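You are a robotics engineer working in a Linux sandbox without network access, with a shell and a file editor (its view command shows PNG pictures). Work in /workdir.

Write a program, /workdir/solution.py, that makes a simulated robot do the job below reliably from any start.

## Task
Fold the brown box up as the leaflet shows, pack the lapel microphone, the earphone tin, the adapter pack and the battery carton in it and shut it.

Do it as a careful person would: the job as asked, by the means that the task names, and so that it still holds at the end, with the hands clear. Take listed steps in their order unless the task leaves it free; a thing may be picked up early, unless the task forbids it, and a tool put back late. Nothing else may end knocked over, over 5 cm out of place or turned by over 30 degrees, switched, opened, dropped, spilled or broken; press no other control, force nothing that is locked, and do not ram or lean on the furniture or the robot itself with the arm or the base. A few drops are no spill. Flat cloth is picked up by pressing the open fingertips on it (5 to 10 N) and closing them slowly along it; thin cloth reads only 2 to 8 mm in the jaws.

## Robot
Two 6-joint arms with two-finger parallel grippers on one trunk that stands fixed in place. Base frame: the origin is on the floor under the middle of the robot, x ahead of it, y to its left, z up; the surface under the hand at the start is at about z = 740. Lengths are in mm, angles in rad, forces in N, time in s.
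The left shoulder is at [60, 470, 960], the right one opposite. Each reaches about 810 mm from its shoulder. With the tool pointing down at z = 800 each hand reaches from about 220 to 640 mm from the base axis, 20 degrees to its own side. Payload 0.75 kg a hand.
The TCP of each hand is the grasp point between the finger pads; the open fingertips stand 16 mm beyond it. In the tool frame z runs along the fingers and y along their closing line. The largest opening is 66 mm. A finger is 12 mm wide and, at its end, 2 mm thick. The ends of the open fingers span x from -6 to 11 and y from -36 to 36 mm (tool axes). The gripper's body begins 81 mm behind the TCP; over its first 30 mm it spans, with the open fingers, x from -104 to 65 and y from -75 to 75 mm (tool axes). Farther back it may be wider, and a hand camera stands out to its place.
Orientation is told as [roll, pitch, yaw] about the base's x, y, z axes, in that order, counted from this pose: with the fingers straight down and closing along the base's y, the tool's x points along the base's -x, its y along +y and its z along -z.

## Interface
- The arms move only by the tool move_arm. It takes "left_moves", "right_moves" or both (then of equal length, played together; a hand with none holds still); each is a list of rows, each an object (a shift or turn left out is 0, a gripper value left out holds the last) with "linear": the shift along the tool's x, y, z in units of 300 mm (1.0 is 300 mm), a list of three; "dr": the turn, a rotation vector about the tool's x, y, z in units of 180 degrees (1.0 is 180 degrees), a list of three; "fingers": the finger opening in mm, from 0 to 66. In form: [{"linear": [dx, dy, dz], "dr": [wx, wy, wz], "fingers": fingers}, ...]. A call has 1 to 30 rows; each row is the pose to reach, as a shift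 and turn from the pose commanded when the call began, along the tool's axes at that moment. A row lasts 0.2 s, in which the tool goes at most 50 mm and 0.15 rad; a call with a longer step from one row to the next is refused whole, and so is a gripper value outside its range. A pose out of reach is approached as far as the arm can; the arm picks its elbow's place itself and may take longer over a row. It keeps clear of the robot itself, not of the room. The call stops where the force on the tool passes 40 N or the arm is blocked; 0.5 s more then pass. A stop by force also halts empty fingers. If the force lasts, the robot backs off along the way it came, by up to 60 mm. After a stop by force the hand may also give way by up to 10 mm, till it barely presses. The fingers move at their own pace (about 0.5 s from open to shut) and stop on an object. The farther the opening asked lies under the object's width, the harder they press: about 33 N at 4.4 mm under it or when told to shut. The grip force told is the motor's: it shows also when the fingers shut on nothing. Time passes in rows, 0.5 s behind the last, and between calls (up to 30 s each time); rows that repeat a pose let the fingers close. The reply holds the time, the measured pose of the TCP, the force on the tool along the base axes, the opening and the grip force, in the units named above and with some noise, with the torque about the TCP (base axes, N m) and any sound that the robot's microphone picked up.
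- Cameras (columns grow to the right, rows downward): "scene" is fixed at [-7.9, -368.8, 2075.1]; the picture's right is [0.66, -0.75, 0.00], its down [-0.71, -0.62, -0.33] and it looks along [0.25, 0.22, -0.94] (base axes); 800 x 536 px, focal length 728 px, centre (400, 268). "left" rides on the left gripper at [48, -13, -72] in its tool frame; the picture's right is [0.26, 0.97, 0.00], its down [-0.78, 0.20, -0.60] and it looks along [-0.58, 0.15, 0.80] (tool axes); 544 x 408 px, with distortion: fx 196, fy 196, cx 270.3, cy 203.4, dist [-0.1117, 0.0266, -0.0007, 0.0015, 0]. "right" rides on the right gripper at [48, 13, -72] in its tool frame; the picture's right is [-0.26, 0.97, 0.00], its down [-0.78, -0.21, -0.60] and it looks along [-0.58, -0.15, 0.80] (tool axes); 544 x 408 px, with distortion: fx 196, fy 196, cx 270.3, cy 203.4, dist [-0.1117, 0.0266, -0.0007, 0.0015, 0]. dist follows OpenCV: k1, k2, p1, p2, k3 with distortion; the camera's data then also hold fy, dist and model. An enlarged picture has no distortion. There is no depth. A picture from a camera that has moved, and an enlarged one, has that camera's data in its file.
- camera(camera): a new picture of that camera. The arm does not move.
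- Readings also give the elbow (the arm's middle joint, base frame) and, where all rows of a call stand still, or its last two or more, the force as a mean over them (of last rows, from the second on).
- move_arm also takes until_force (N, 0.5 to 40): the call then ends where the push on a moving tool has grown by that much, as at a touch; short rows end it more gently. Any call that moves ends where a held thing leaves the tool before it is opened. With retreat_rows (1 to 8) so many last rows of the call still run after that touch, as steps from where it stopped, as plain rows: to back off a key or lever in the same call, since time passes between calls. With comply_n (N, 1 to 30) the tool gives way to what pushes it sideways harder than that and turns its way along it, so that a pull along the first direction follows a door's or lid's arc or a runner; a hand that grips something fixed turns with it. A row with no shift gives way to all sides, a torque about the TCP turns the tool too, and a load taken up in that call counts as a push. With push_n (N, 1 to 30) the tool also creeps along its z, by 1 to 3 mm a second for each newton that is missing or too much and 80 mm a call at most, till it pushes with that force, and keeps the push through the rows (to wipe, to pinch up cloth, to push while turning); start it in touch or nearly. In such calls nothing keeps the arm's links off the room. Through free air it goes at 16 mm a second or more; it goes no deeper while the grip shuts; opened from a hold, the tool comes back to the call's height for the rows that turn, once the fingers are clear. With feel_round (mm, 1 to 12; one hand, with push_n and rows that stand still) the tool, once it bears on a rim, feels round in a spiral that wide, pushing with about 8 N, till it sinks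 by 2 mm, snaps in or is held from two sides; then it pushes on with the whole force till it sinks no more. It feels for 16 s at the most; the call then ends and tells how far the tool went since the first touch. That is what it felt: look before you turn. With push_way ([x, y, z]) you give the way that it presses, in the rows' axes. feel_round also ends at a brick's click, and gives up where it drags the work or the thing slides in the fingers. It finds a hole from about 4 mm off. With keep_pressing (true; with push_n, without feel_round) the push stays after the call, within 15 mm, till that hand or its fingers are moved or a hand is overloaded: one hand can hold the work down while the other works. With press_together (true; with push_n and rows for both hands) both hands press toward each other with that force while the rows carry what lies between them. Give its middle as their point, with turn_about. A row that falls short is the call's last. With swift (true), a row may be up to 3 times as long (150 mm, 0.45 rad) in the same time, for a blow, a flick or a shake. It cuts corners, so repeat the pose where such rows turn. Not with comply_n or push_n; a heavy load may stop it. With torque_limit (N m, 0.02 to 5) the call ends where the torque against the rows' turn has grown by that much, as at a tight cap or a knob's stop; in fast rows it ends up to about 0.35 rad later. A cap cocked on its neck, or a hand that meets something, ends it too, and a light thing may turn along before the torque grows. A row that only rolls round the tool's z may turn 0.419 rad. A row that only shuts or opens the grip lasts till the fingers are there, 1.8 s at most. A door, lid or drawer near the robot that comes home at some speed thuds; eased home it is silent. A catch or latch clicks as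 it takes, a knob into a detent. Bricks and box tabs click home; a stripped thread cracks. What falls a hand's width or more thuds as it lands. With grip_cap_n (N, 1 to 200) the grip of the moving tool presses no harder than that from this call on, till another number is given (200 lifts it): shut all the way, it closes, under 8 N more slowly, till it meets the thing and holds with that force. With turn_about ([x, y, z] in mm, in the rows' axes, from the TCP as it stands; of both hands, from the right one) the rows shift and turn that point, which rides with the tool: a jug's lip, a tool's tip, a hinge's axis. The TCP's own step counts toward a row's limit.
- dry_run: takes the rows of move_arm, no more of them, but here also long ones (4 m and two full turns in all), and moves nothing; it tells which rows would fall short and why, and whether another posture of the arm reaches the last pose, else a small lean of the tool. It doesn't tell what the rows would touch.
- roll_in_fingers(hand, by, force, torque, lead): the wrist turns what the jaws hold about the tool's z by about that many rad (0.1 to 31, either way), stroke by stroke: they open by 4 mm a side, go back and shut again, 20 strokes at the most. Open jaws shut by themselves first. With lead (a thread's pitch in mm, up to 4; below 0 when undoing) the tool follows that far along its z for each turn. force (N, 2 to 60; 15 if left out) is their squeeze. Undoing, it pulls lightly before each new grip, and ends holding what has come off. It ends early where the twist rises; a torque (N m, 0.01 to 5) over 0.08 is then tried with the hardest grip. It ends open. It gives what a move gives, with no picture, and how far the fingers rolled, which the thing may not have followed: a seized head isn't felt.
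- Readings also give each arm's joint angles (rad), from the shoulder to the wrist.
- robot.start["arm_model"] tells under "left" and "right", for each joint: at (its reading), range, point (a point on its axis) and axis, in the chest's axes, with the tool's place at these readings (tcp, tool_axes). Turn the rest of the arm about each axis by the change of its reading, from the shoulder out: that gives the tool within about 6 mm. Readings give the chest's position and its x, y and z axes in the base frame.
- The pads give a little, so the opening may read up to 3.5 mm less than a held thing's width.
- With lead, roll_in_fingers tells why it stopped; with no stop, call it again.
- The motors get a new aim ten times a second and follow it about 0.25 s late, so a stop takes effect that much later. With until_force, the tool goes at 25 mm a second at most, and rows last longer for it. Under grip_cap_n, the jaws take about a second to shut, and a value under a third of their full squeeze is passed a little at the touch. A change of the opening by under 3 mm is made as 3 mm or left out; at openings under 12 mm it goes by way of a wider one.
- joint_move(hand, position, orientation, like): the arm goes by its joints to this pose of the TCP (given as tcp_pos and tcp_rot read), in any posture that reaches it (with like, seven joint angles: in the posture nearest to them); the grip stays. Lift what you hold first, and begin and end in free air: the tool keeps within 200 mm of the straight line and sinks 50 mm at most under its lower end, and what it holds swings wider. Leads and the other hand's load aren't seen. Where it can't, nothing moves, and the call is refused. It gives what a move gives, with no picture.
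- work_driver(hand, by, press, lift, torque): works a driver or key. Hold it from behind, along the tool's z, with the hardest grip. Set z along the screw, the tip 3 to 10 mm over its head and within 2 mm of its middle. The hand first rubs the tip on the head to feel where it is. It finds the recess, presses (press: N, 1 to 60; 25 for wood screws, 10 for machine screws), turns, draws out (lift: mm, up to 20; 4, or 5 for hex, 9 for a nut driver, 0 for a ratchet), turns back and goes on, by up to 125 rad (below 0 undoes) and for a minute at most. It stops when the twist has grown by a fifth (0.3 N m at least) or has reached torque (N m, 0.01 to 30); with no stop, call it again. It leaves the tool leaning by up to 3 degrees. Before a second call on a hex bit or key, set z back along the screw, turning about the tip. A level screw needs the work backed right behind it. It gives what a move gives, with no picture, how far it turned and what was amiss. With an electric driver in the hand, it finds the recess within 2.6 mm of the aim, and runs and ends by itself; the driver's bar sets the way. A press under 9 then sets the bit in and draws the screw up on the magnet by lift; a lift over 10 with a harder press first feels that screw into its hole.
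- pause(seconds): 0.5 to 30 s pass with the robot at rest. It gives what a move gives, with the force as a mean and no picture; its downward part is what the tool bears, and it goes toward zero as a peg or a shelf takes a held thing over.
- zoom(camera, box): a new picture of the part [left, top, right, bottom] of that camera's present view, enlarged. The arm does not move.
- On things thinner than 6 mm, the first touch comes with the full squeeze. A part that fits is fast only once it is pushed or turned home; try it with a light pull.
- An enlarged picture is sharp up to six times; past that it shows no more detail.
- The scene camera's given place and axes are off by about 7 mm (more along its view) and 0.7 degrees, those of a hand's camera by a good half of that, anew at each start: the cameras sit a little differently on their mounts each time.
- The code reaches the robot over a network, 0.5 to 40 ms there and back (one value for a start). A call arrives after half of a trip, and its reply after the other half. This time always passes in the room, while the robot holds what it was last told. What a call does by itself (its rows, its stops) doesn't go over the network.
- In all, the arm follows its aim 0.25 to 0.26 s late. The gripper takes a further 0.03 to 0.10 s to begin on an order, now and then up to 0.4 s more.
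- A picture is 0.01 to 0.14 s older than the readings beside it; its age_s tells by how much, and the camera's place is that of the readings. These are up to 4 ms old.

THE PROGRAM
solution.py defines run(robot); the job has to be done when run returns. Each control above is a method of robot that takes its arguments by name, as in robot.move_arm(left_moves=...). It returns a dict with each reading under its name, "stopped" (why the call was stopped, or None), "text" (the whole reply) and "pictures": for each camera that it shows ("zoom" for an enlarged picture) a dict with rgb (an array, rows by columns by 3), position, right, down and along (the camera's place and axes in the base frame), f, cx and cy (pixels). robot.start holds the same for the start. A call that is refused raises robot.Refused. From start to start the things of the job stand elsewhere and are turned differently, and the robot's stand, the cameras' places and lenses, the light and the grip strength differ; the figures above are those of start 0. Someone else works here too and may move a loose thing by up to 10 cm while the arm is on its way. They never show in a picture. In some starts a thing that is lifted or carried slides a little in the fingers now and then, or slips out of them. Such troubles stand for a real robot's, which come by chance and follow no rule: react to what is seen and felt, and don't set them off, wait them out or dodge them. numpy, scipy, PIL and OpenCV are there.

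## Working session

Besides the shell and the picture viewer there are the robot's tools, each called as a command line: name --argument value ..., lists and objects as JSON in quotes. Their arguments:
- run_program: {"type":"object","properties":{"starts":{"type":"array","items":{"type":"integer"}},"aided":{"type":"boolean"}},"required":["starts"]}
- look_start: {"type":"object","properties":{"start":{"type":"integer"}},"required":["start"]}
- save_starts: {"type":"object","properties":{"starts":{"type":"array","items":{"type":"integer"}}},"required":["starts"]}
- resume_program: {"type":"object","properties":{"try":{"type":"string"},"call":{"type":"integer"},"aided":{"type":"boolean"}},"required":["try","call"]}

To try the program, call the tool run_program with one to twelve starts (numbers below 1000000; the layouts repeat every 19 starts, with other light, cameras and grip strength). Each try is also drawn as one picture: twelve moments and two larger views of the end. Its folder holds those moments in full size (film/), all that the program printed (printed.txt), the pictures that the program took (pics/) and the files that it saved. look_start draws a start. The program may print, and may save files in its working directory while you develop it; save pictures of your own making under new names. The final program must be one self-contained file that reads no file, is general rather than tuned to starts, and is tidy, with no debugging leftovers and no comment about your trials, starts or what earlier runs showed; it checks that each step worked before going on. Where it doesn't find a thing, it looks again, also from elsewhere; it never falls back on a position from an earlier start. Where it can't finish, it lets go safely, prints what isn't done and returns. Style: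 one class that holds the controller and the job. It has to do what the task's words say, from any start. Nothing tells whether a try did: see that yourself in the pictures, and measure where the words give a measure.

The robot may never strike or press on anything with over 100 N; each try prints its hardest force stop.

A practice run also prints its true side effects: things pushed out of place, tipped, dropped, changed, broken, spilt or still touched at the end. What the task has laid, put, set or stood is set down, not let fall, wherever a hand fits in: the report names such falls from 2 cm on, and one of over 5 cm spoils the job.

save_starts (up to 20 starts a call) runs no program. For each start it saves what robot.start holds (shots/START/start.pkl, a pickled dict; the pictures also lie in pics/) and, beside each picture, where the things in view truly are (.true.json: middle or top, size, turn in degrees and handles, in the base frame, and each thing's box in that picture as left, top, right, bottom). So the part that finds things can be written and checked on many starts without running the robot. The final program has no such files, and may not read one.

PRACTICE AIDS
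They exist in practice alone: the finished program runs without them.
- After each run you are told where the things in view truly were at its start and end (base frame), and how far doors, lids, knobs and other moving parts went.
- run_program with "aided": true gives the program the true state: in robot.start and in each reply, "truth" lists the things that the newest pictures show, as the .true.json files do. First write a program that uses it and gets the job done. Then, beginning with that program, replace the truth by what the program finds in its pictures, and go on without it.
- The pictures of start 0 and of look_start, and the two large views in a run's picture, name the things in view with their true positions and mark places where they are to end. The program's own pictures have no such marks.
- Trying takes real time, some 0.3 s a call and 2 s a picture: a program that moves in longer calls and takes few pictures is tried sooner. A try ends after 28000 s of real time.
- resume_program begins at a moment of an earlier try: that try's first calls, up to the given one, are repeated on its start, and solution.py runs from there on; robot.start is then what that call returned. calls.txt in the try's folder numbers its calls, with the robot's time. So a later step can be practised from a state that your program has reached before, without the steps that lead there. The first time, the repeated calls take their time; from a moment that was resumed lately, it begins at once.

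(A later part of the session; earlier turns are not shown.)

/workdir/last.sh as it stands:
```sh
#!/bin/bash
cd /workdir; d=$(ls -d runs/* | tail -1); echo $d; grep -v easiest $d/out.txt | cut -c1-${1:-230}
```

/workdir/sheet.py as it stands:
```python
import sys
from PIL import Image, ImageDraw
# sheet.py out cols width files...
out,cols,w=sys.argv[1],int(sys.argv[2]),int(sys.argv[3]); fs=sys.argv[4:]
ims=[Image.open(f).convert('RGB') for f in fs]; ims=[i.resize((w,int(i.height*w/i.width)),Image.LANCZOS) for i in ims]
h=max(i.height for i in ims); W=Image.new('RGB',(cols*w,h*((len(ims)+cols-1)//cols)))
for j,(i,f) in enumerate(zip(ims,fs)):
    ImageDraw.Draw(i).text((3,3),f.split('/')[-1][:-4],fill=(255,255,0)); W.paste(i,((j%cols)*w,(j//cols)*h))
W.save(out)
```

```bash
cd /workdir; ./last.sh 260; d=$(ls -d runs/* | tail -1); python3 sheet.py tmp/a.png 2 800 $d/s_*near.png $d/s_*far.png $d/s_*front.png $d/s_*back.png
```

```text
runs/017_start14
SEE 86 prised [445.  84.] 1.0 {'near side': 25.7, 'near wing': 0.7, 'far side': 16.5} unseen ['front wall', 'wall top', 'inner wall', 'near side', 'near front ear', 'far side', 'far front ear', 'far back ear']
  [96] l behind [-13.7, 3.0, 28.5] [48.9, 3.4, 8.3] err [0.2 0.7 0.2] w 65.8 g 0.1 F [ 4 -6 -6] {} box [1 3] 0.1
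  [97] l over [-90.2, 3.6, 42.6] [-27.2, 3.8, 22.5] err [2.  0.8 5. ] w 66.1 g 0.2 F [-12   9  24] {'near back ear': -15.7, 'near side': 143.4, 'near front ear': -15.8} box [2 3] -0.1
  [98] l held [-92.1, 3.2, 38.6] [-29.4, 4.0, 18.6] err [-0.4  0.7  1. ] w 65.8 g 0.1 F [-5  3 12] {'near back ear': -46.3, 'near side': 151.2, 'near front ear': -46.3} box [2 3] -0.2
  [99] l back [-46.1, 1.8, 51.7] [16.6, 2.3, 31.8] err [-2.8 -1.1 -0.4] w 65.8 g 0.1 F [ 6 -7 -4] {'near back ear': -22.8, 'near side': 89.6, 'near front ear': -22.8} box [2 3] -0.2
SEE 105 near [447.  86.] 0.6 {'near side': 84.0, 'near back ear': -22.8, 'near wing': 0.7, 'far side': 16.5} unseen ['front wall', 'wall top', 'inner wall', 'near side', 'near front ear', 'far side', 'far front ear', 'far back ear']
== saved near call 105 t 192.1
  [115] l behind [-15.1, -2.5, 16.0] [49.2, -2.5, 1.9] err [-2.3 -0.2 -2.3] w 65.8 g 0.2 F [-2 -1 -2] {'near side': 89.5, 'near front ear': -22.8} box [2 2] 0.2
  [116] l over [-83.6, 1.0, 42.6] [-20.4, -2.9, 23.5] err [4.4 4.9 3.1] w 66.1 g 0.7 F [13 -3  7] {'far back ear': -2.5, 'far side': 136.1, 'far front ear': -2.6, 'near side': 89.5, 'near front ear': -22.8} box [-3  4] 2.7
  [117] l held [-84.4, 0.7, 41.9] [-21.2, -3.0, 22.9] err [3.4 4.9 2.4] w 66.1 g 0.3 F [9 0 5] {'far back ear': -6.7, 'far side': 137.8, 'far front ear': -6.7, 'near side': 89.4, 'near front ear': -22.8} box [-3  4] 2.7
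  [118] l back [-44.4, -7.5, 46.6] [19.4, -10.6, 30.7] err [-4.1 -0.7 -0.5] w 65.8 g 0.0 F [-10   4   4] {'far back ear': -1.0, 'far side': 81.6, 'near side': 89.4, 'near front ear': -22.8, 'far front ear': -0.8} box [-3  4] 2.8
SEE 124 far [444.  89.] 3.3 {'near side': 84.0, 'near back ear': -22.8, 'near wing': 0.7, 'far side': 84.0} unseen ['front wall', 'wall top', 'inner wall', 'near side', 'near front ear', 'far side', 'far front ear', 'far back ear']
== saved far call 124 t 235.2
  [133] r behind [-124.3, -128.5, 27.3] err [0.  0.2 0.2] w 0.0 g 18.9 F [ 3  6 -5] {'near front ear': -17.8, 'near side': 88.6, 'far side': 81.6, 'far back ear': -1.0} box [0 0] -0.1
  [134] r to 69 w 46.3 [-117.5, -122.3, 36.7] [-72.3, -124.8, 36.2] err [ 4.3 -7.5  3.3] w 45.2 g 0.2 F [-12 -17   5] {'near front ear': 22.8, 'back wall': 1.9, 'near side': 112.0, 'front wall': -8.4, 'wall top': 3.7, 'far side': 81.6, 'inner wall': 2.8, 'far 
  [135] r to 109 w 49.8 [-114.9, -116.4, 35.7] [-66.8, -123.6, 35.2] err [ 19.2 -27.2   1.5] w 48.7 g 0.0 F [-13 -28   8] {'near front ear': 24.3, 'back wall': 2.8, 'near side': 119.8, 'front wall': -12.9, 'wall top': 6.1, 'far side': 76.1, 'inner wall': 4.1} 
  [136] r to 148 w 26.4 [-91.2, -119.3, 35.3] [-66.6, -123.5, 35.1] err [ 39.1 -44.8   2.9] w 24.9 g 0.1 F [-13 -34  11] {'near front ear': 24.6, 'back wall': 2.9, 'front wall': -13.2, 'wall top': 6.7, 'near side': 119.9, 'inner wall': 3.8, 'far side': 75.0} b
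  [137] r held [-91.3, -118.3, 35.5] [-66.1, -122.5, 35.5] err [ 39.7 -43.5   3.2] w 25.5 g 0.0 F [ -7 -28  10] {'near front ear': 26.7, 'back wall': 3.0, 'front wall': -13.9, 'wall top': 7.2, 'near side': 119.0, 'inner wall': 3.8, 'far side': 74.2} box [26 27
  [138] r back [-125.0, -126.4, 33.9] [-78.6, -127.3, 33.8] err [2.9 1.6 0.6] w 46.4 g 0.8 F [ 7 10 -5] {'near front ear': 7.9, 'near side': 114.6, 'front wall': -2.5, 'wall top': 0.9, 'far side': 73.9, 'inner wall': 1.4} box [14 15] 0.5 tilt 1
STOP stopped in row 4 (right hand): the force on the tool passed its limit at 40 N (the readings are from after the stop); the commanded pose is now the measured one []
  [145] r behind [51.9, -168.4, 25.1] err [-0.1 -1.5 -1.3] w 0.0 g 20.5 F [ 1  2 -4] {'inner wall': 1.4, 'wall top': 0.9, 'near side': 89.7, 'far front ear': -0.8, 'far side': 69.8, 'near front ear': 4.8} box [48 26] 11.0
  [146] r to 69 w 51.2 [-10.3, -135.4, 30.7] [38.1, -144.8, 44.6] err [-0.9 -0.2 -2.8] w 51.3 g 0.1 F [-7 -5  1] {'wall top': 0.9, 'inner wall': 1.4, 'near side': 89.7, 'far front ear': -0.8, 'near front ear': 4.8, 'far side': 69.8} box [48 26] 11.0
  [147] r to 109 w 52.1 [-8.8, -105.2, 36.1] [39.9, -114.5, 50.4] err [-0.6  1.5  2.2] w 51.6 g 0.1 F [-9 -8  3] {'wall top': 0.9, 'near side': 89.7, 'inner wall': 1.4, 'far front ear': -0.8, 'near front ear': 4.8, 'far side': 69.8} box [48 26] 11.0
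  [148] r to 148 w 26.8 [13.2, -86.0, 35.2] [38.1, -90.9, 42.6] err [ 1.  -0.7  3. ] w 26.4 g 0.0 F [-11 -10   3] {'near side': 89.7, 'wall top': 0.9, 'far front ear': -0.8, 'inner wall': 1.4, 'near front ear': 4.8, 'far side': 69.8} box [48 26] 11.0
  [149] r held [13.4, -85.4, 34.4] [38.3, -90.3, 41.8] err [ 1.2 -0.2  2.2] w 26.4 g 0.1 F [-6 -5  2] {'near side': 89.7, 'wall top': 0.9, 'far front ear': -0.8, 'inner wall': 1.4, 'near front ear': 4.8, 'far side': 69.8} box [48 26] 11.0
  [150] r back [-11.8, -135.2, 30.5] [37.0, -144.4, 44.4] err [-2.2 -0.5 -3.1] w 51.6 g 0.0 F [12  9 -5] {'wall top': 0.9, 'inner wall': 1.4, 'near side': 89.7, 'far front ear': -0.8, 'near front ear': 4.8, 'far side': 69.8} box [48 26] 11.0
SEE 156 front [490. 117.] 14.3 {'near side': 84.0, 'near front ear': 86.0, 'near back ear': -22.7, 'far side': 84.0, 'far front ear': 86.0, 'far wing': 1.0} unseen ['front wall', 'wall top', 'inner wall', 'near side', 'near front ear', 'far side', 'far front e
== saved front call 156 t 304.2Traceback (most recent call last):
  File "/workdir/sheet.py", line 5, in <module>
    ims=[Image.open(f).convert('RGB') for f in fs]; ims=[i.resize((w,int(i.height*w/i.width)),Image.LANCZOS) for i in ims]
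         ~~~~~~~~~~^^^
    fp = builtins.open(filename, "rb")
FileNotFoundError: [Errno 2] No such file or directory: 'runs/017_start14/s_*back.png'
```

View /workdir/tmp/a.png

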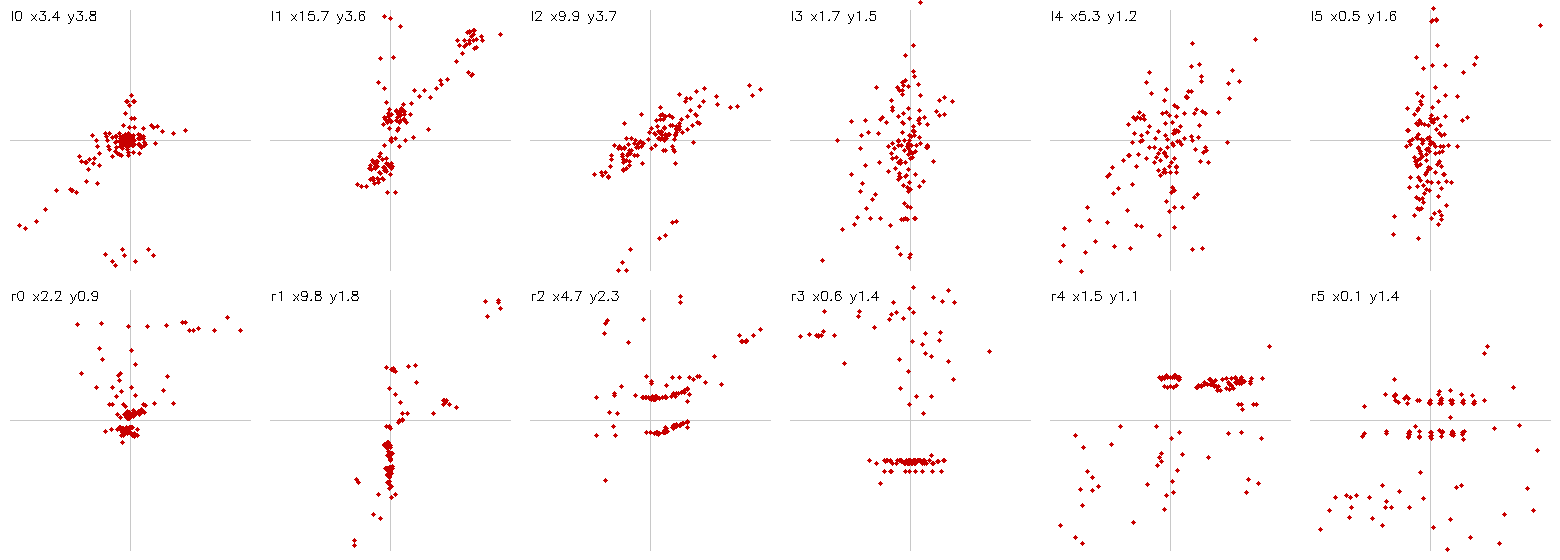

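```bash
cd /workdir; ls; ls runs | tail -5; wc -l src/*.py; cat src/a_geom.py
```

```text
__pycache__
an1.py
an10.py
an11.py
an2.py
an3.py
an4.py
an5.py
an6.py
an7.py
an8.py
an9.py
e1.py
e2.py
e3.py
e4.py
e5.py
e6.py
e7.py
e8.py
last.sh
lib.py
lib0.py
mk.sh
mock.py
pics
rect.py
runs
sheet.py
shots
solution.py
src
start0
tmp
vis0.py
013_start14
014_start14
015_start14
016_start14
017_start14
  160 src/a_geom.py
  184 src/b_blank.py
  218 src/c_core.py
  188 src/d_fold.py
   77 src/dev.py
  827 total
import cv2
import numpy as np
from scipy.interpolate import interp1d
from scipy.ndimage import gaussian_filter, map_coordinates
from scipy.optimize import least_squares
from scipy.spatial.transform import Rotation

# ---------------------------------------------------------------- rigid motions

DOWN = np.diag([-1.0, 1.0, -1.0])


def rx(a):
    c, s = np.cos(a), np.sin(a)
    return np.array([[1, 0, 0], [0, c, -s], [0, s, c]])


def ry(a):
    c, s = np.cos(a), np.sin(a)
    return np.array([[c, 0, s], [0, 1, 0], [-s, 0, c]])


def rz(a):
    c, s = np.cos(a), np.sin(a)
    return np.array([[c, -s, 0], [s, c, 0], [0, 0, 1]])


def rotvec(R):
    return Rotation.from_matrix(R).as_rotvec()


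def rotmat(w):
    return cv2.Rodrigues(np.asarray(w, float))[0]


def pose(R, p):
    T = np.eye(4)
    T[:3, :3] = R
    T[:3, 3] = p
    return T


def shift(p):
    return pose(np.eye(3), p)


def inv(T):
    return pose(T[:3, :3].T, -T[:3, :3].T @ T[:3, 3])


def carry(T, points):
    return np.asarray(points, float) @ T[:3, :3].T + T[:3, 3]


def unit(v):
    v = np.asarray(v, float)
    return v / np.linalg.norm(v)


def blend(A, B, f):
    turn = rotvec(A[:3, :3].T @ B[:3, :3])
    return pose(A[:3, :3] @ rotmat(f * turn), A[:3, 3] + f * (B[:3, 3] - A[:3, 3]))


def apart(A, B):
    """Distance in mm and angle in rad between two poses."""
    return np.linalg.norm(A[:3, 3] - B[:3, 3]), np.linalg.norm(rotvec(A[:3, :3].T @ B[:3, :3]))


def nudged(T, x):
    """T shifted by x[:3] and turned by x[3:], a turn counting as mm at a lever of 200 mm."""
    return pose(rotmat(x[3:6] / 200) @ T[:3, :3], T[:3, 3] + x[:3])


def spread(values, along):
    """Values in between those of a list, at fractional indices."""
    return interp1d(np.arange(len(values)), np.asarray(values, float), axis=0)(along)


def yaw_of(T):
    return np.arctan2(T[1, 0], T[0, 0])


# ---------------------------------------------------------------- the arms

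HANDS = ("left", "right")
MIRROR = {"left": -1.0, "right": 1.0}
SHOULDER = {"left": np.array([60.0, 470.0, 960.0]), "right": np.array([60.0, -470.0, 960.0])}
UPPER_ARM, FOREARM, WRIST_TO_TCP = np.array([60.0, 0.0, 300.0]), 300.0, 199.7
JOINT_LOW = np.array([-3.05, -1.81, 0.04, -3.05, -1.83, -3.05])
JOINT_HIGH = np.array([3.05, 1.22, 3.10, 3.05, 2.19, 3.05])
TIP = shift([2.5, 0.0, 16.0])          # the middle between the fingertips, from the TCP
HALF_TIP = 5.7                         # half a fingertip's width
FINGER_RAKE = 6.0                      # degrees that a finger's inner face leans back
FINGER = np.array([[x * (HALF_TIP + 0.3 * s), y, -s] for s in np.arange(0, 60, 0.5)      # its edges, from its tip
                   for x in (-1, 1) for y in (0.105 * s, 2 + 0.443 * s)])


def links(hand, q):
    """Pose of the TCP, and a point on each joint's axis with that axis."""
    s, shoulder = MIRROR[hand], SHOULDER[hand]
    R1 = rz(s * q[0])
    elbow = shoulder + R1 @ ry(q[1]) @ UPPER_ARM
    R3 = R1 @ ry(q[1] + q[2])
    wrist = elbow + FOREARM * R3[:, 2]
    R4 = R3 @ rz(s * q[3])
    R6 = R4 @ ry(q[4]) @ rz(s * q[5])
    points = np.array([shoulder, shoulder, elbow, wrist, wrist, wrist])
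    axes = np.array([[0, 0, s], R1[:, 1], R1[:, 1], s * R3[:, 2], R4[:, 1], s * R6[:, 2]])
    return pose(R6, wrist + WRIST_TO_TCP * R6[:, 2]), points, axes


def forward(hand, q):
    return links(hand, q)[0]


def inverse(hand, T):
    """Joint angles for a pose of the TCP (elbow up, wrist unflipped), or None out of reach."""
    s = MIRROR[hand]
    w = T[:3, 3] - WRIST_TO_TCP * T[:3, 2] - SHOULDER[hand]
    upper, crook = np.linalg.norm(UPPER_ARM), np.arctan2(UPPER_ARM[0], UPPER_ARM[2])
    c = (w @ w - upper ** 2 - FOREARM ** 2) / (2 * upper * FOREARM)
    if abs(c) > 1:
        return None
    bend, q1 = np.arccos(c), np.arctan2(w[1], w[0])
    lean = np.arctan2(np.hypot(w[0], w[1]), w[2]) - np.arctan2(FOREARM * np.sin(bend), upper + FOREARM * c)
    M = (rz(q1) @ ry(lean + bend)).T @ T[:3, :3]
    return np.array([s * q1, lean - crook, bend + crook, s * np.arctan2(M[1, 2], M[0, 2]),
                     np.arccos(np.clip(M[2, 2], -1, 1)), s * np.arctan2(M[2, 1], -M[2, 0])])


def jacobian(hand, q):
    """How the fingertips' middle shifts (mm) with each joint (rad)."""
    T, points, axes = links(hand, q)
    return np.cross(axes, (T @ TIP)[:3, 3] - points).T


def ease(hand, tip):
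    """How far a pose of the fingertips lies inside the arm's comfortable range; below 0 outside."""
    q = inverse(hand, tip @ inv(TIP))
    if q is None:
        return -30.0 - np.linalg.norm(carry(tip, [0, 0, -WRIST_TO_TCP - TIP[2, 3]]) - SHOULDER[hand]) / 100
    return np.degrees(min((q - JOINT_LOW).min() - 0.12, (JOINT_HIGH - q).min() - 0.12, q[2] - 0.75, q[4] - 0.26))


def aim(lean, heading, roll):
    """Tool axes: the fingers point `lean` degrees off straight down, toward `heading` (degrees
    from +x); with roll 0 they close along y and with roll 90 along x, before the lean."""
    h = np.radians(heading)
    return rotmat(np.radians(lean) * np.array([np.sin(h), -np.cos(h), 0])) @ rz(np.radians(roll)) @ DOWN


def hold(lean_x, lean_y, roll):
    """Tool axes: upright and rolled, then with the fingers leant toward +x and +y (degrees)."""
    z = unit([np.tan(np.radians(lean_x)), np.tan(np.radians(lean_y)), -1])
    level = rz(np.radians(roll))[:, 0]
    y = unit(np.cross(level, z))
    return np.column_stack([np.cross(y, z), y, z])
```

```bash
cd /workdir; cat src/b_blank.py
```

```text
# ---------------------------------------------------------------- the blank
# Box frame: origin on the table under the middle of the floor panel, x across the blank and away
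# from the robot, y along it toward the lid, z up.

TABLE = 740.0
CARD = 2.8
HALF_OUTLINE = [(76, 355.5), (87.7, 314.8), (93, 314.8), (93, 308), (133.3, 292.2), (133.3, 192.4),
                (122.5, 171.6), (109, 155.3), (99.5, 149.5), (93, 147.6), (93, 141.7), (97, 141.7), (97, 89),
                (100, 89), (100, 145.2), (134.4, 145.2), (143.8, 126), (143.8, 88.8), (145.6, 88.8),
                (145.6, -88.6), (143.8, -88.6), (143.8, -127.2), (134, -147.2), (100, -147.2), (100, -141),
                (94.2, -141), (90.8, -193.3), (70, -193.3), (69, -196.3), (37.5, -196.3), (36.5, -193.3)]
OUTLINE = np.array(HALF_OUTLINE + [(-x, y) for x, y in HALF_OUTLINE[::-1]])


def mirrored(half):
    return half + [(-x, y) for x, y in half[::-1]]


# Each panel: the panel it hangs on, a point of its crease, the way from there to its free edge
# (degrees from +x) and its corners, all as they lie in the flat blank.
PANELS = {
    "floor": (None, (0, 0), 0, mirrored([(96.5, 91.6), (96.5, -91.6)])),
    "front wall": ("floor", (0, -91.6), -90, mirrored([(98, -91.6), (98, -140.5)])),
    "wall top": ("front wall", (0, -140.5), -90, mirrored([(94.2, -140.5), (94, -147.4)])),
    "inner wall": ("wall top", (0, -147.4), -90, mirrored([(94, -147.4), (90.8, -193.3)])),
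    "back wall": ("floor", (0, 91.6), 90, mirrored([(97, 140.5), (97, 91.6)])),
    "lid": ("back wall", (0, 140.5), 90, mirrored([(92.5, 314), (92.5, 140.5)])),
    "flap": ("lid", (0, 314), 90, mirrored([(76, 355.5), (88, 314)])),
}
ENDS = {"near": -1, "far": 1}
for end, s in ENDS.items():
    for name, parent, crease, way, corners in [
            ("side", "floor", (96.5, 0), 90 - 90 * s, [(145.6, 88.6), (145.6, -88.6), (96.5, -88.6), (96.5, 88.6)]),
            ("front ear", end + " side", (122, -88.3), -90, [(143.8, -88.3), (143.8, -127.2), (134, -147.2), (100, -147.2), (100, -88.3)]),
            ("back ear", end + " side", (122, 88.3), 90, [(134.4, 145.2), (143.8, 126), (143.8, 88.3), (100, 88.3), (100, 145.2)]),
            ("wing", "lid", (92, 227), 90 - 90 * s, [(133.3, 292.2), (133.3, 192.4), (122.5, 171.6), (109, 155.3), (99.5, 149.5), (92, 147.6), (92, 308.4)])]:
        PANELS[f"{end} {name}"] = (parent, (s * crease[0], crease[1]), way, [(s * x, y) for x, y in corners[::s]])


def crease_of(panel):
    """A crease's frame in the flat blank: x toward the free edge, y along the crease, z up."""
    _, point, way, _ = PANELS[panel]
    return pose(rz(np.radians(way)), [*point, CARD / 2])


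def folded(angles):
    """For each panel, the motion from the flat blank to where these fold angles (degrees) put it."""
    motions = {"floor": np.eye(4)}
    for panel, (parent, *_) in PANELS.items():
        if parent:
            crease = crease_of(panel)
            motions[panel] = motions[parent] @ crease @ pose(ry(-np.radians(angles[panel])), 0) @ inv(crease)
    return motions


def outline_samples(step=5.0):
    """Points along the flat blank's rim (box frame) with their outward normals."""
    points, normals = [], []
    for a, b in zip(OUTLINE, np.roll(OUTLINE, -1, 0)):
        length = np.linalg.norm(b - a)
        in_slit = a[0] == b[0] and 96 < abs(a[0]) < 101
        if length > 10 and not in_slit:
            t = (b - a) / length
            for f in np.linspace(3, length - 3, max(int(length / step), 2)):
                points.append([*(a + t * f), 0.0])
                normals.append([-t[1], t[0], 0.0])
    return np.array(points), np.array(normals)


# ---------------------------------------------------------------- pictures


def camera_pose(picture):
    u, _, vt = np.linalg.svd(np.column_stack([picture["right"], picture["down"], picture["along"]]))
    return pose(u @ vt, picture["position"])


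def project(picture, camera, points):
    d = (points - camera[:3, 3]) @ camera[:3, :3]
    z = np.maximum(d[..., 2], 1e-3)
    x, y = d[..., 0] / z, d[..., 1] / z
    if "dist" in picture:
        k1, k2, p1, p2, k3 = picture["dist"]
        r = np.minimum(x * x + y * y, 9)
        g = 1 + r * (k1 + r * (k2 + r * k3))
        x, y = x * g + 2 * p1 * x * y + p2 * (r + 2 * x * x), y * g + p1 * (r + 2 * y * y) + 2 * p2 * x * y
    return np.stack([picture["cx"] + picture["f"] * x, picture["cy"] + picture.get("fy", picture["f"]) * y], -1)


def sample(image, pixels):
    return map_coordinates(image, [pixels[..., 1] - 0.5, pixels[..., 0] - 0.5], order=1, mode="nearest")


def from_above(picture, camera, frame, xs, ys):
    """The picture laid on the xy plane of `frame`: row i is xs[i], column j is ys[j]."""
    x, y = np.meshgrid(xs, ys, indexing="ij")
    px = project(picture, camera, carry(frame, np.stack([x, y, 0 * x], -1))).astype(np.float32) - 0.5
    return cv2.remap(picture["rgb"], px[..., 0], px[..., 1], cv2.INTER_LINEAR)


def warmth(rgb):
    """Red against blue, whatever the brightness: about 0.3 on the card and 0 on the table."""
    a = rgb.astype(np.float32)
    return (a[..., 0] - a[..., 2]) / (a[..., 0] + a[..., 2] + 25)


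def search_blank(picture, camera):
    """Coarse pose of the flat blank on the table, and how well it matches (1 is perfect)."""
    cell = 4.0
    xs, ys = np.arange(-100, 1100, cell), np.arange(-700, 800, cell)
    top = from_above(picture, camera, shift([0, 0, TABLE + CARD]), xs, ys)
    warm = warmth(top)
    lit = top.mean(2) > 45
    warm -= np.median(warm[lit & (abs(xs - 500) < 250)[:, None] & (abs(ys) < 450)[None]].clip(max=0.12))
    score = (np.clip((warm - 0.09) / 0.04, -1, 1) * np.where(lit, 1, 0.3)).astype(np.float32)
    best, mid = (-np.inf,), 100
    for yaw in np.radians(np.arange(-50, 51, 2)):
        shape = np.zeros((2 * mid + 1, 2 * mid + 1), np.uint8)
        cv2.fillPoly(shape, [np.round((OUTLINE @ rz(yaw)[:2, :2].T)[:, ::-1] / cell + mid).astype(np.int32)], 1)
        ring = cv2.dilate(shape, np.ones((9, 9), np.uint8)) - shape
        match = cv2.matchTemplate(score, (shape / shape.sum() - ring / ring.sum()).astype(np.float32), cv2.TM_CCORR)
        i, j = np.unravel_index(match.argmax(), match.shape)
        best = max(best, (match[i, j] / 2, yaw, xs[i + mid], ys[j + mid]))
    return pose(rz(best[1]), [best[2], best[3], TABLE]), best[0]


def fit_rim(picture, camera, reaches=(24, 16, 10, 6, 4, 3, 3)):
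    """Refines a camera's pose in the box frame on the flat blank's rim. Gives the pose, its
    covariance and the number of rim points that agree, or None."""
    points, normals = outline_samples()
    rgb = picture["rgb"].astype(np.float32)
    brown, light = gaussian_filter(rgb[..., 0] - rgb[..., 2], 0.6), rgb.mean(2)
    height, width = light.shape
    x = np.zeros(6)
    for reach in reaches:
        T = nudged(camera, x)
        facing = ((T[:3, 3] - points) * normals).sum(1) > 0
        rim = points + np.outer(np.where(facing, 0, CARD), [0, 0, 1])
        px = project(picture, T, rim)
        along = project(picture, T, rim + np.cross(normals, [0, 0, 1])) - px
        n = np.c_[-along[:, 1], along[:, 0]] / (np.linalg.norm(along, axis=1)[:, None] + 1e-9)
        n *= np.sign(((project(picture, T, rim + normals) - px) * n).sum(1))[:, None]
        steps = np.arange(-reach - 3, reach + 3.01, 0.5)
        line = px[:, None] + steps[None, :, None] * n[:, None]
        b, lum = sample(brown, line), sample(light, line)
        fall = (b[:, :-4] - b[:, 4:])[:, 4:-4]
        i, k = np.arange(len(px)), np.clip(fall.argmax(1), 1, fall.shape[1] - 2)
        before, peak, after = fall[i, k - 1], fall[i, k], fall[i, k + 1]
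        offset = steps[k + 6] + 0.5 * np.clip(0.5 * (before - after) / np.minimum(before - 2 * peak + after, -1e-6), -1, 1)
        ok = (px > 4).all(1) & (px < [width - 4, height - 4]).all(1) & ((rim - T[:3, 3]) @ T[:3, 2] > 20)
        ok &= (peak > 8) & (lum[i, k + 12] > 0.55 * lum[i, k]) & (b[i, k + 12] < b[i, k] - 0.2 * lum[i, k])
        if ok.sum() < 30:
            return None
        seen = (px + offset[:, None] * n)[ok]
        fit = least_squares(lambda x: np.r_[((project(picture, nudged(camera, x), rim[ok]) - seen) * n[ok]).sum(1), 0.01 * x],
                            x, loss="cauchy", f_scale=max(reach / 8, 0.4))
        x = fit.x
    agree = int((abs(fit.fun[:-6]) < 0.8).sum())
    if agree < 0.75 * ok.sum():
        return None
    return nudged(camera, x), 0.25 * np.linalg.inv(fit.jac.T @ fit.jac), agree


FINGER_ENDS = [np.array([[-2.8, s * 33.2, 16], [8.4, s * 33.2, 16], [8.4, s * 35, 16]]) for s in (1, -1)]


def fingertip_bounds(pictures, mount):
    """For each open fingertip in a hand camera's view: some directions, and how far it reaches along them."""
    light = np.sort([p["rgb"].mean(2) for p in pictures], axis=0)[-2].astype(np.float32)
    fine = cv2.resize(light, None, fx=4, fy=4, interpolation=cv2.INTER_CUBIC)
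    rows, columns = np.indices(fine.shape)
    bounds = []
    for end in FINGER_ENDS:
        middle = end.mean(0)
        tip, root = project(pictures[0], mount, np.array([middle, middle * [1, 1.1, 0]]))
        near = np.hypot(columns / 4 - tip[0], rows / 4 - tip[1]) < 30
        dark = near & (fine < np.percentile(fine[near], [4, 80]).mean())
        _, labels, stats, _ = cv2.connectedComponentsWithStats(dark.astype(np.uint8))
        finger = labels == 1 + stats[1:, cv2.CC_STAT_AREA].argmax()
        ways = np.array([rz(a)[:2, :2] @ unit(tip - root) for a in np.radians([-50, -25, 0, 25, 50])])
        bounds.append((ways, ((np.c_[columns[finger], rows[finger]] + 0.5) / 4 @ ways.T).max(0)))
    return bounds
```

```bash
cd /workdir; cat src/c_core.py
```

```text
# ---------------------------------------------------------------- the controller and the job

JOINT_FRICTION = np.radians([0.0, 0.6, 0.3, 0.1, 0.12, 0.05])
JOINT_STIFFNESS = np.array([90.0, 250.0, 230.0, 45.0, 140.0, 15.0]) * 1000      # N mm a rad
JOINT_ERROR = np.radians([1.2, 0.4, 0.5, 2.0, 1.5, 1.2])
MOUNT_ERROR = np.array([3.0, 3.0, 6.0, 2.5, 2.5, 2.5])
SPRING_BACK = 25.0                     # degrees that a crease opens again
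PARKED = {hand: pose(aim(0, 0, 0), [300, -520 * MIRROR[hand], 1000]) for hand in HANDS}


class GiveUp(Exception):
    """A step that can't be done."""


class BoxPacker:
    def __init__(self, robot):
        self.robot = robot
        self.reply = robot.start
        self.scene = {k: v for k, v in robot.start["pictures"]["scene"].items() if k != "rgb"}
        self.scene_camera = camera_pose(self.scene)
        self.command = {h: self.read_pose(h) for h in HANDS}
        self.wanted = {h: self.read_joints(h) for h in HANDS}
        self.droop = {h: np.zeros(6) for h in HANDS}
        self.way = {h: np.zeros(6) for h in HANDS}
        self.push = {h: np.zeros(3) for h in HANDS}
        self.zero = {h: np.zeros(6) for h in HANDS}
        self.mount = {h: inv(self.read_pose(h)) @ camera_pose(robot.start["pictures"][h]) for h in HANDS}
        self.told_mount = dict(self.mount)
        self.box = None
        self.angle = {panel: 0.0 for panel in PANELS if panel != "floor"}

    # -------- readings

    def read_pose(self, hand):
        roll, pitch, yaw = self.reply[hand + "_tcp_rot"]
        return pose(rz(yaw) @ ry(pitch) @ rx(roll) @ DOWN, self.reply[hand + "_tcp_pos"])

    def read_joints(self, hand):
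        told = np.delete(self.reply[hand + "_joint angles"], 2)
        finer = inverse(hand, self.read_pose(hand))
        return finer if finer is not None and abs(finer - told).max() < 0.01 else told

    def tip(self, hand):
        """Where the fingertips truly are."""
        return forward(hand, self.read_joints(hand) + self.zero[hand]) @ TIP

    def target(self, hand):
        """Where the fingertips were last sent."""
        return forward(hand, self.wanted[hand] + self.zero[hand]) @ TIP

    def joints_for(self, hand, tip):
        q = inverse(hand, tip @ inv(TIP))
        if q is None or (q - self.zero[hand] < JOINT_LOW).any() or (q - self.zero[hand] > JOINT_HIGH).any():
            raise GiveUp(f"the {hand} hand can't reach {tip[:3, 3].round()}")
        return q - self.zero[hand]

    # -------- moving

    def send(self, joints, fingers=None, push=None, **options):
        """Plays lists of joint angles. Each joint is led by its friction, its droop and what it
        takes for the fingertips to push with the force given. Openings and forces are given for
        each row or once for all; a force given once is taken up evenly."""
        count = max(len(qs) for qs in joints.values())
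        poses = {}
        for hand, qs in joints.items():
            poses[hand] = [self.command[hand]]
            forces = np.asarray((push or {}).get(hand, self.push[hand]), float)
            if forces.ndim == 1:
                forces = np.linspace(self.push[hand], forces, count + 1)[1:]
            for q, force in zip(list(qs) + [qs[-1]] * (count - len(qs)), forces):
                self.way[hand] = np.clip(self.way[hand] + (q - self.wanted[hand]) / np.radians(0.1), -1, 1)
                self.wanted[hand], self.push[hand] = q, force
                lead = self.droop[hand] + self.way[hand] * JOINT_FRICTION + force @ jacobian(hand, q) / JOINT_STIFFNESS
                poses[hand].append(forward(hand, q + lead))
        rows = []
        for i in range(count):
            parts = int(max(max(np.divide(apart(p[i], p[i + 1]), (49, 0.145))) for p in poses.values())) + 1
            rows += [(i, {hand: blend(p[i], p[i + 1], (k + 1) / parts) for hand, p in poses.items()}) for k in range(parts)]
        for first in range(0, len(rows), 20):
            call = {}
            for hand in joints:
                call[hand + "_moves"] = moves = []
                for i, row in rows[first:first + 20]:
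                    step = inv(self.command[hand]) @ row[hand]
                    moves.append({"linear": (step[:3, 3] / 300).tolist(), "dr": (rotvec(step[:3, :3]) / np.pi).tolist()})
                    if fingers and hand in fingers:
                        moves[-1]["fingers"] = float(np.broadcast_to(fingers[hand], count)[i])
                self.command[hand] = row[hand]
            self.reply = self.robot.move_arm(**call, **options)
            if self.reply["stopped"] or "out of reach" in self.reply["text"]:
                print("STOP", self.reply["stopped"], [l for l in self.reply["text"].split("\n") if "reach" in l])
                for hand in joints:
                    self.command[hand], self.wanted[hand] = self.read_pose(hand), self.read_joints(hand)
                    self.push[hand], self.way[hand] = np.zeros(3), np.zeros(6)
                return False
        return True

    def swing(self, fingers=None, **tips):
        """Takes hands to poses by the shortest turn of their joints."""
        ends = {h: self.joints_for(h, T) for h, T in tips.items()}
        count = max(int(max(abs(q - self.wanted[h]) / [0.07, 0.07, 0.09, 0.13, 0.13, 0.14])) + 1 for h, q in ends.items())
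        return self.send({h: np.linspace(self.wanted[h], q, count + 1)[1:] for h, q in ends.items()}, fingers)

    def glide(self, speed=100.0, fingers=None, push=None, **paths):
        """Takes hands through poses along straight lines, at `speed` mm a second. Openings and
        forces may be given for each pose."""
        paths = {h: [self.target(h)] + (p if isinstance(p, list) else [p]) for h, p in paths.items()}
        joints, along = {h: [] for h in paths}, []
        for i in range(len(next(iter(paths.values()))) - 1):
            gaps = [apart(p[i], p[i + 1]) for p in paths.values()]
            count = int(max(max(mm, 120 * rad) for mm, rad in gaps) / (0.2 * speed)) + 1
            along += [i + (k + 1) / count for k in range(count)]
            for h, p in paths.items():
                joints[h] += [self.joints_for(h, blend(p[i], p[i + 1], (k + 1) / count)) for k in range(count)]
        fingers = {h: spread([w[0], *w], along) if np.ndim(w) else w for h, w in (fingers or {}).items()}
        push = {h: spread([self.push[h], *f], along) if np.ndim(f) == 2 else f for h, f in (push or {}).items()}
        return self.send(joints, fingers, push)

    def lean_on(self, **forces):
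        """Changes the force (N, base axes) with which hands push where they are."""
        return self.send({h: [self.wanted[h]] * 3 for h in forces}, push=forces)

    def settle(self, *hands, within=0.8, tries=4):
        """Corrects the command of hands in free air till they are where they were sent."""
        for _ in range(tries):
            off = [h for h in hands if apart(self.tip(h), self.target(h))[0] > within]
            if not off:
                return
            for h in off:
                miss = self.wanted[h] - self.read_joints(h)
                same = (miss * self.way[h] > 0) | (abs(miss) < np.radians(0.04))
                self.droop[h] += np.where(same | (JOINT_FRICTION < 0.003), miss, 0.5 * miss)
                self.way[h] = np.where(same, self.way[h], np.sign(miss))
            self.send({h: [self.wanted[h]] for h in off})

    def grip(self, hand, opening, **options):
        self.send({hand: [self.wanted[hand]] * 3}, {hand: opening}, **options)
        return self.reply[hand + "_gripper_width"]

    # -------- looking

    def look(self, hand):
        """A hand camera's picture, and the joint angles it was taken at."""
        picture = self.robot.camera(camera=hand)["pictures"][hand]
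        return picture, inverse(hand, camera_pose(picture) @ inv(self.told_mount[hand]))

    def look_down(self, centre, width):
        """The scene camera's view of `width` mm round a place."""
        x, y = project(self.scene, self.scene_camera, np.asarray(centre, float))
        half = min(width * self.scene["f"] / np.linalg.norm(centre - self.scene_camera[:3, 3]) / 2, 400)
        x, y = np.clip(x, half, 800 - half), np.clip(y, 0.67 * half, 536 - 0.67 * half)
        box = [float(v) for v in (x - half, y - 0.67 * half, x + half, y + 0.67 * half)]
        return self.robot.zoom(camera="scene", box=box)["pictures"]["zoom"]

    def find_blank(self):
        self.swing(fingers={h: 66 for h in HANDS}, **PARKED)
        picture = self.robot.camera(camera="scene")["pictures"]["scene"]
        self.box, match = search_blank(picture, self.scene_camera)
        print("blank", self.box[:3, 3], np.degrees(yaw_of(self.box)), match)

    def calibrate(self):
        """Looks at the flat blank with all cameras and works out where it lies, where the cameras
        truly sit and by how much each joint's reading is off."""
        close = self.look_down(carry(self.box, [0, 80, 0]), 900)
        scene_fit = fit_rim(close, inv(self.box) @ self.scene_camera)
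        views, bounds = [], {}
        spots = {"left": [(-90, 60, 110, 20, -40, -40), (-60, 170, 80, 5, -40, 35), (-40, 60, 120, 20, -80, -120),
                          (-80, 0, 70, 30, -30, -80), (-70, 230, 130, 15, -100, -60), (-110, 110, 130, 25, 0, 10)],
                 "right": [(-90, -70, 110, 20, 40, 40), (-70, -110, 80, 10, 40, -30), (-30, -90, 120, 20, 80, 120),
                           (-80, 0, 70, 35, 30, 80), (-60, -170, 130, 15, 90, 60), (-120, -60, 130, 25, 10, -10)]}
        for hand in HANDS:
            pictures = []
            for x, y, z, lean, heading, roll in spots[hand]:
                self.swing(**{hand: self.within_reach(hand, pose(aim(lean, heading, roll), carry(self.box, [x, y, z])))})
                picture, q = self.look(hand)
                pictures.append(picture)
                fit = fit_rim(picture, inv(self.box) @ forward(hand, q) @ self.told_mount[hand])
                print(hand, None if fit is None else (fit[2], np.sqrt(fit[1].diagonal()).max().round(1)), end="; ")
                if fit is not None:
                    views.append((hand, q, fit[0], np.linalg.cholesky(np.linalg.inv(fit[1] + 0.3 * np.eye(6))).T))
            bounds[hand] = (pictures[0], fingertip_bounds(pictures, self.told_mount[hand]))
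            self.swing(**{hand: PARKED[hand]})

        def unpack(x):
            box = pose(rz(x[2] / 200) @ self.box[:3, :3], self.box[:3, 3] + [x[0], x[1], 0])
            zero = {h: x[3 + 12 * i:9 + 12 * i] * JOINT_ERROR for i, h in enumerate(HANDS)}
            mount = {h: self.told_mount[h] @ nudged(np.eye(4), x[9 + 12 * i:15 + 12 * i] * MOUNT_ERROR)
                     for i, h in enumerate(HANDS)}
            return box, zero, mount

        def misses(x):
            box, zero, mount = unpack(x)
            out = [x[:3] / 20, x[3:]]
            for hand, q, seen, weight in views:
                T = inv(box) @ forward(hand, q + zero[hand]) @ mount[hand]
                out.append(weight @ np.r_[T[:3, 3] - seen[:3, 3], 200 * rotvec(T[:3, :3] @ seen[:3, :3].T)])
            for hand, (picture, found) in bounds.items():
                for end, (ways, reach) in zip(FINGER_ENDS, found):
                    out.append((project(picture, mount[hand], end) @ ways.T).max(0) - reach)
            return np.concatenate(out)

        fit = least_squares(misses, np.zeros(27), loss="soft_l1", f_scale=2.0)
        self.box, self.zero, self.mount = unpack(fit.x)
        print("\ncal rms", fit.fun[27:-20].std().round(2), "fingers", fit.fun[-20:].round(1), "box", self.box[:3, 3], np.degrees(yaw_of(self.box)).round(2))
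        print({h: np.degrees(z).round(1) for h, z in self.zero.items()}, (fit.x[9:15] * MOUNT_ERROR).round(1), (fit.x[21:27] * MOUNT_ERROR).round(1))
        if scene_fit is not None:
            self.scene_camera = self.box @ scene_fit[0]

    def within_reach(self, hand, tip):
        """The pose, leant away from the shoulder if it would else need a nearly straight arm."""
        out = tip[:3, 3] - SHOULDER[hand]
        more = rotmat(np.radians(1) * unit([out[1], -out[0], 0]))
        for _ in range(45):
            if np.linalg.norm(carry(tip, [0, 0, -WRIST_TO_TCP - TIP[2, 3]]) - SHOULDER[hand]) < 580:
                break
            tip = pose(more @ tip[:3, :3], tip[:3, 3])
        return tip
```

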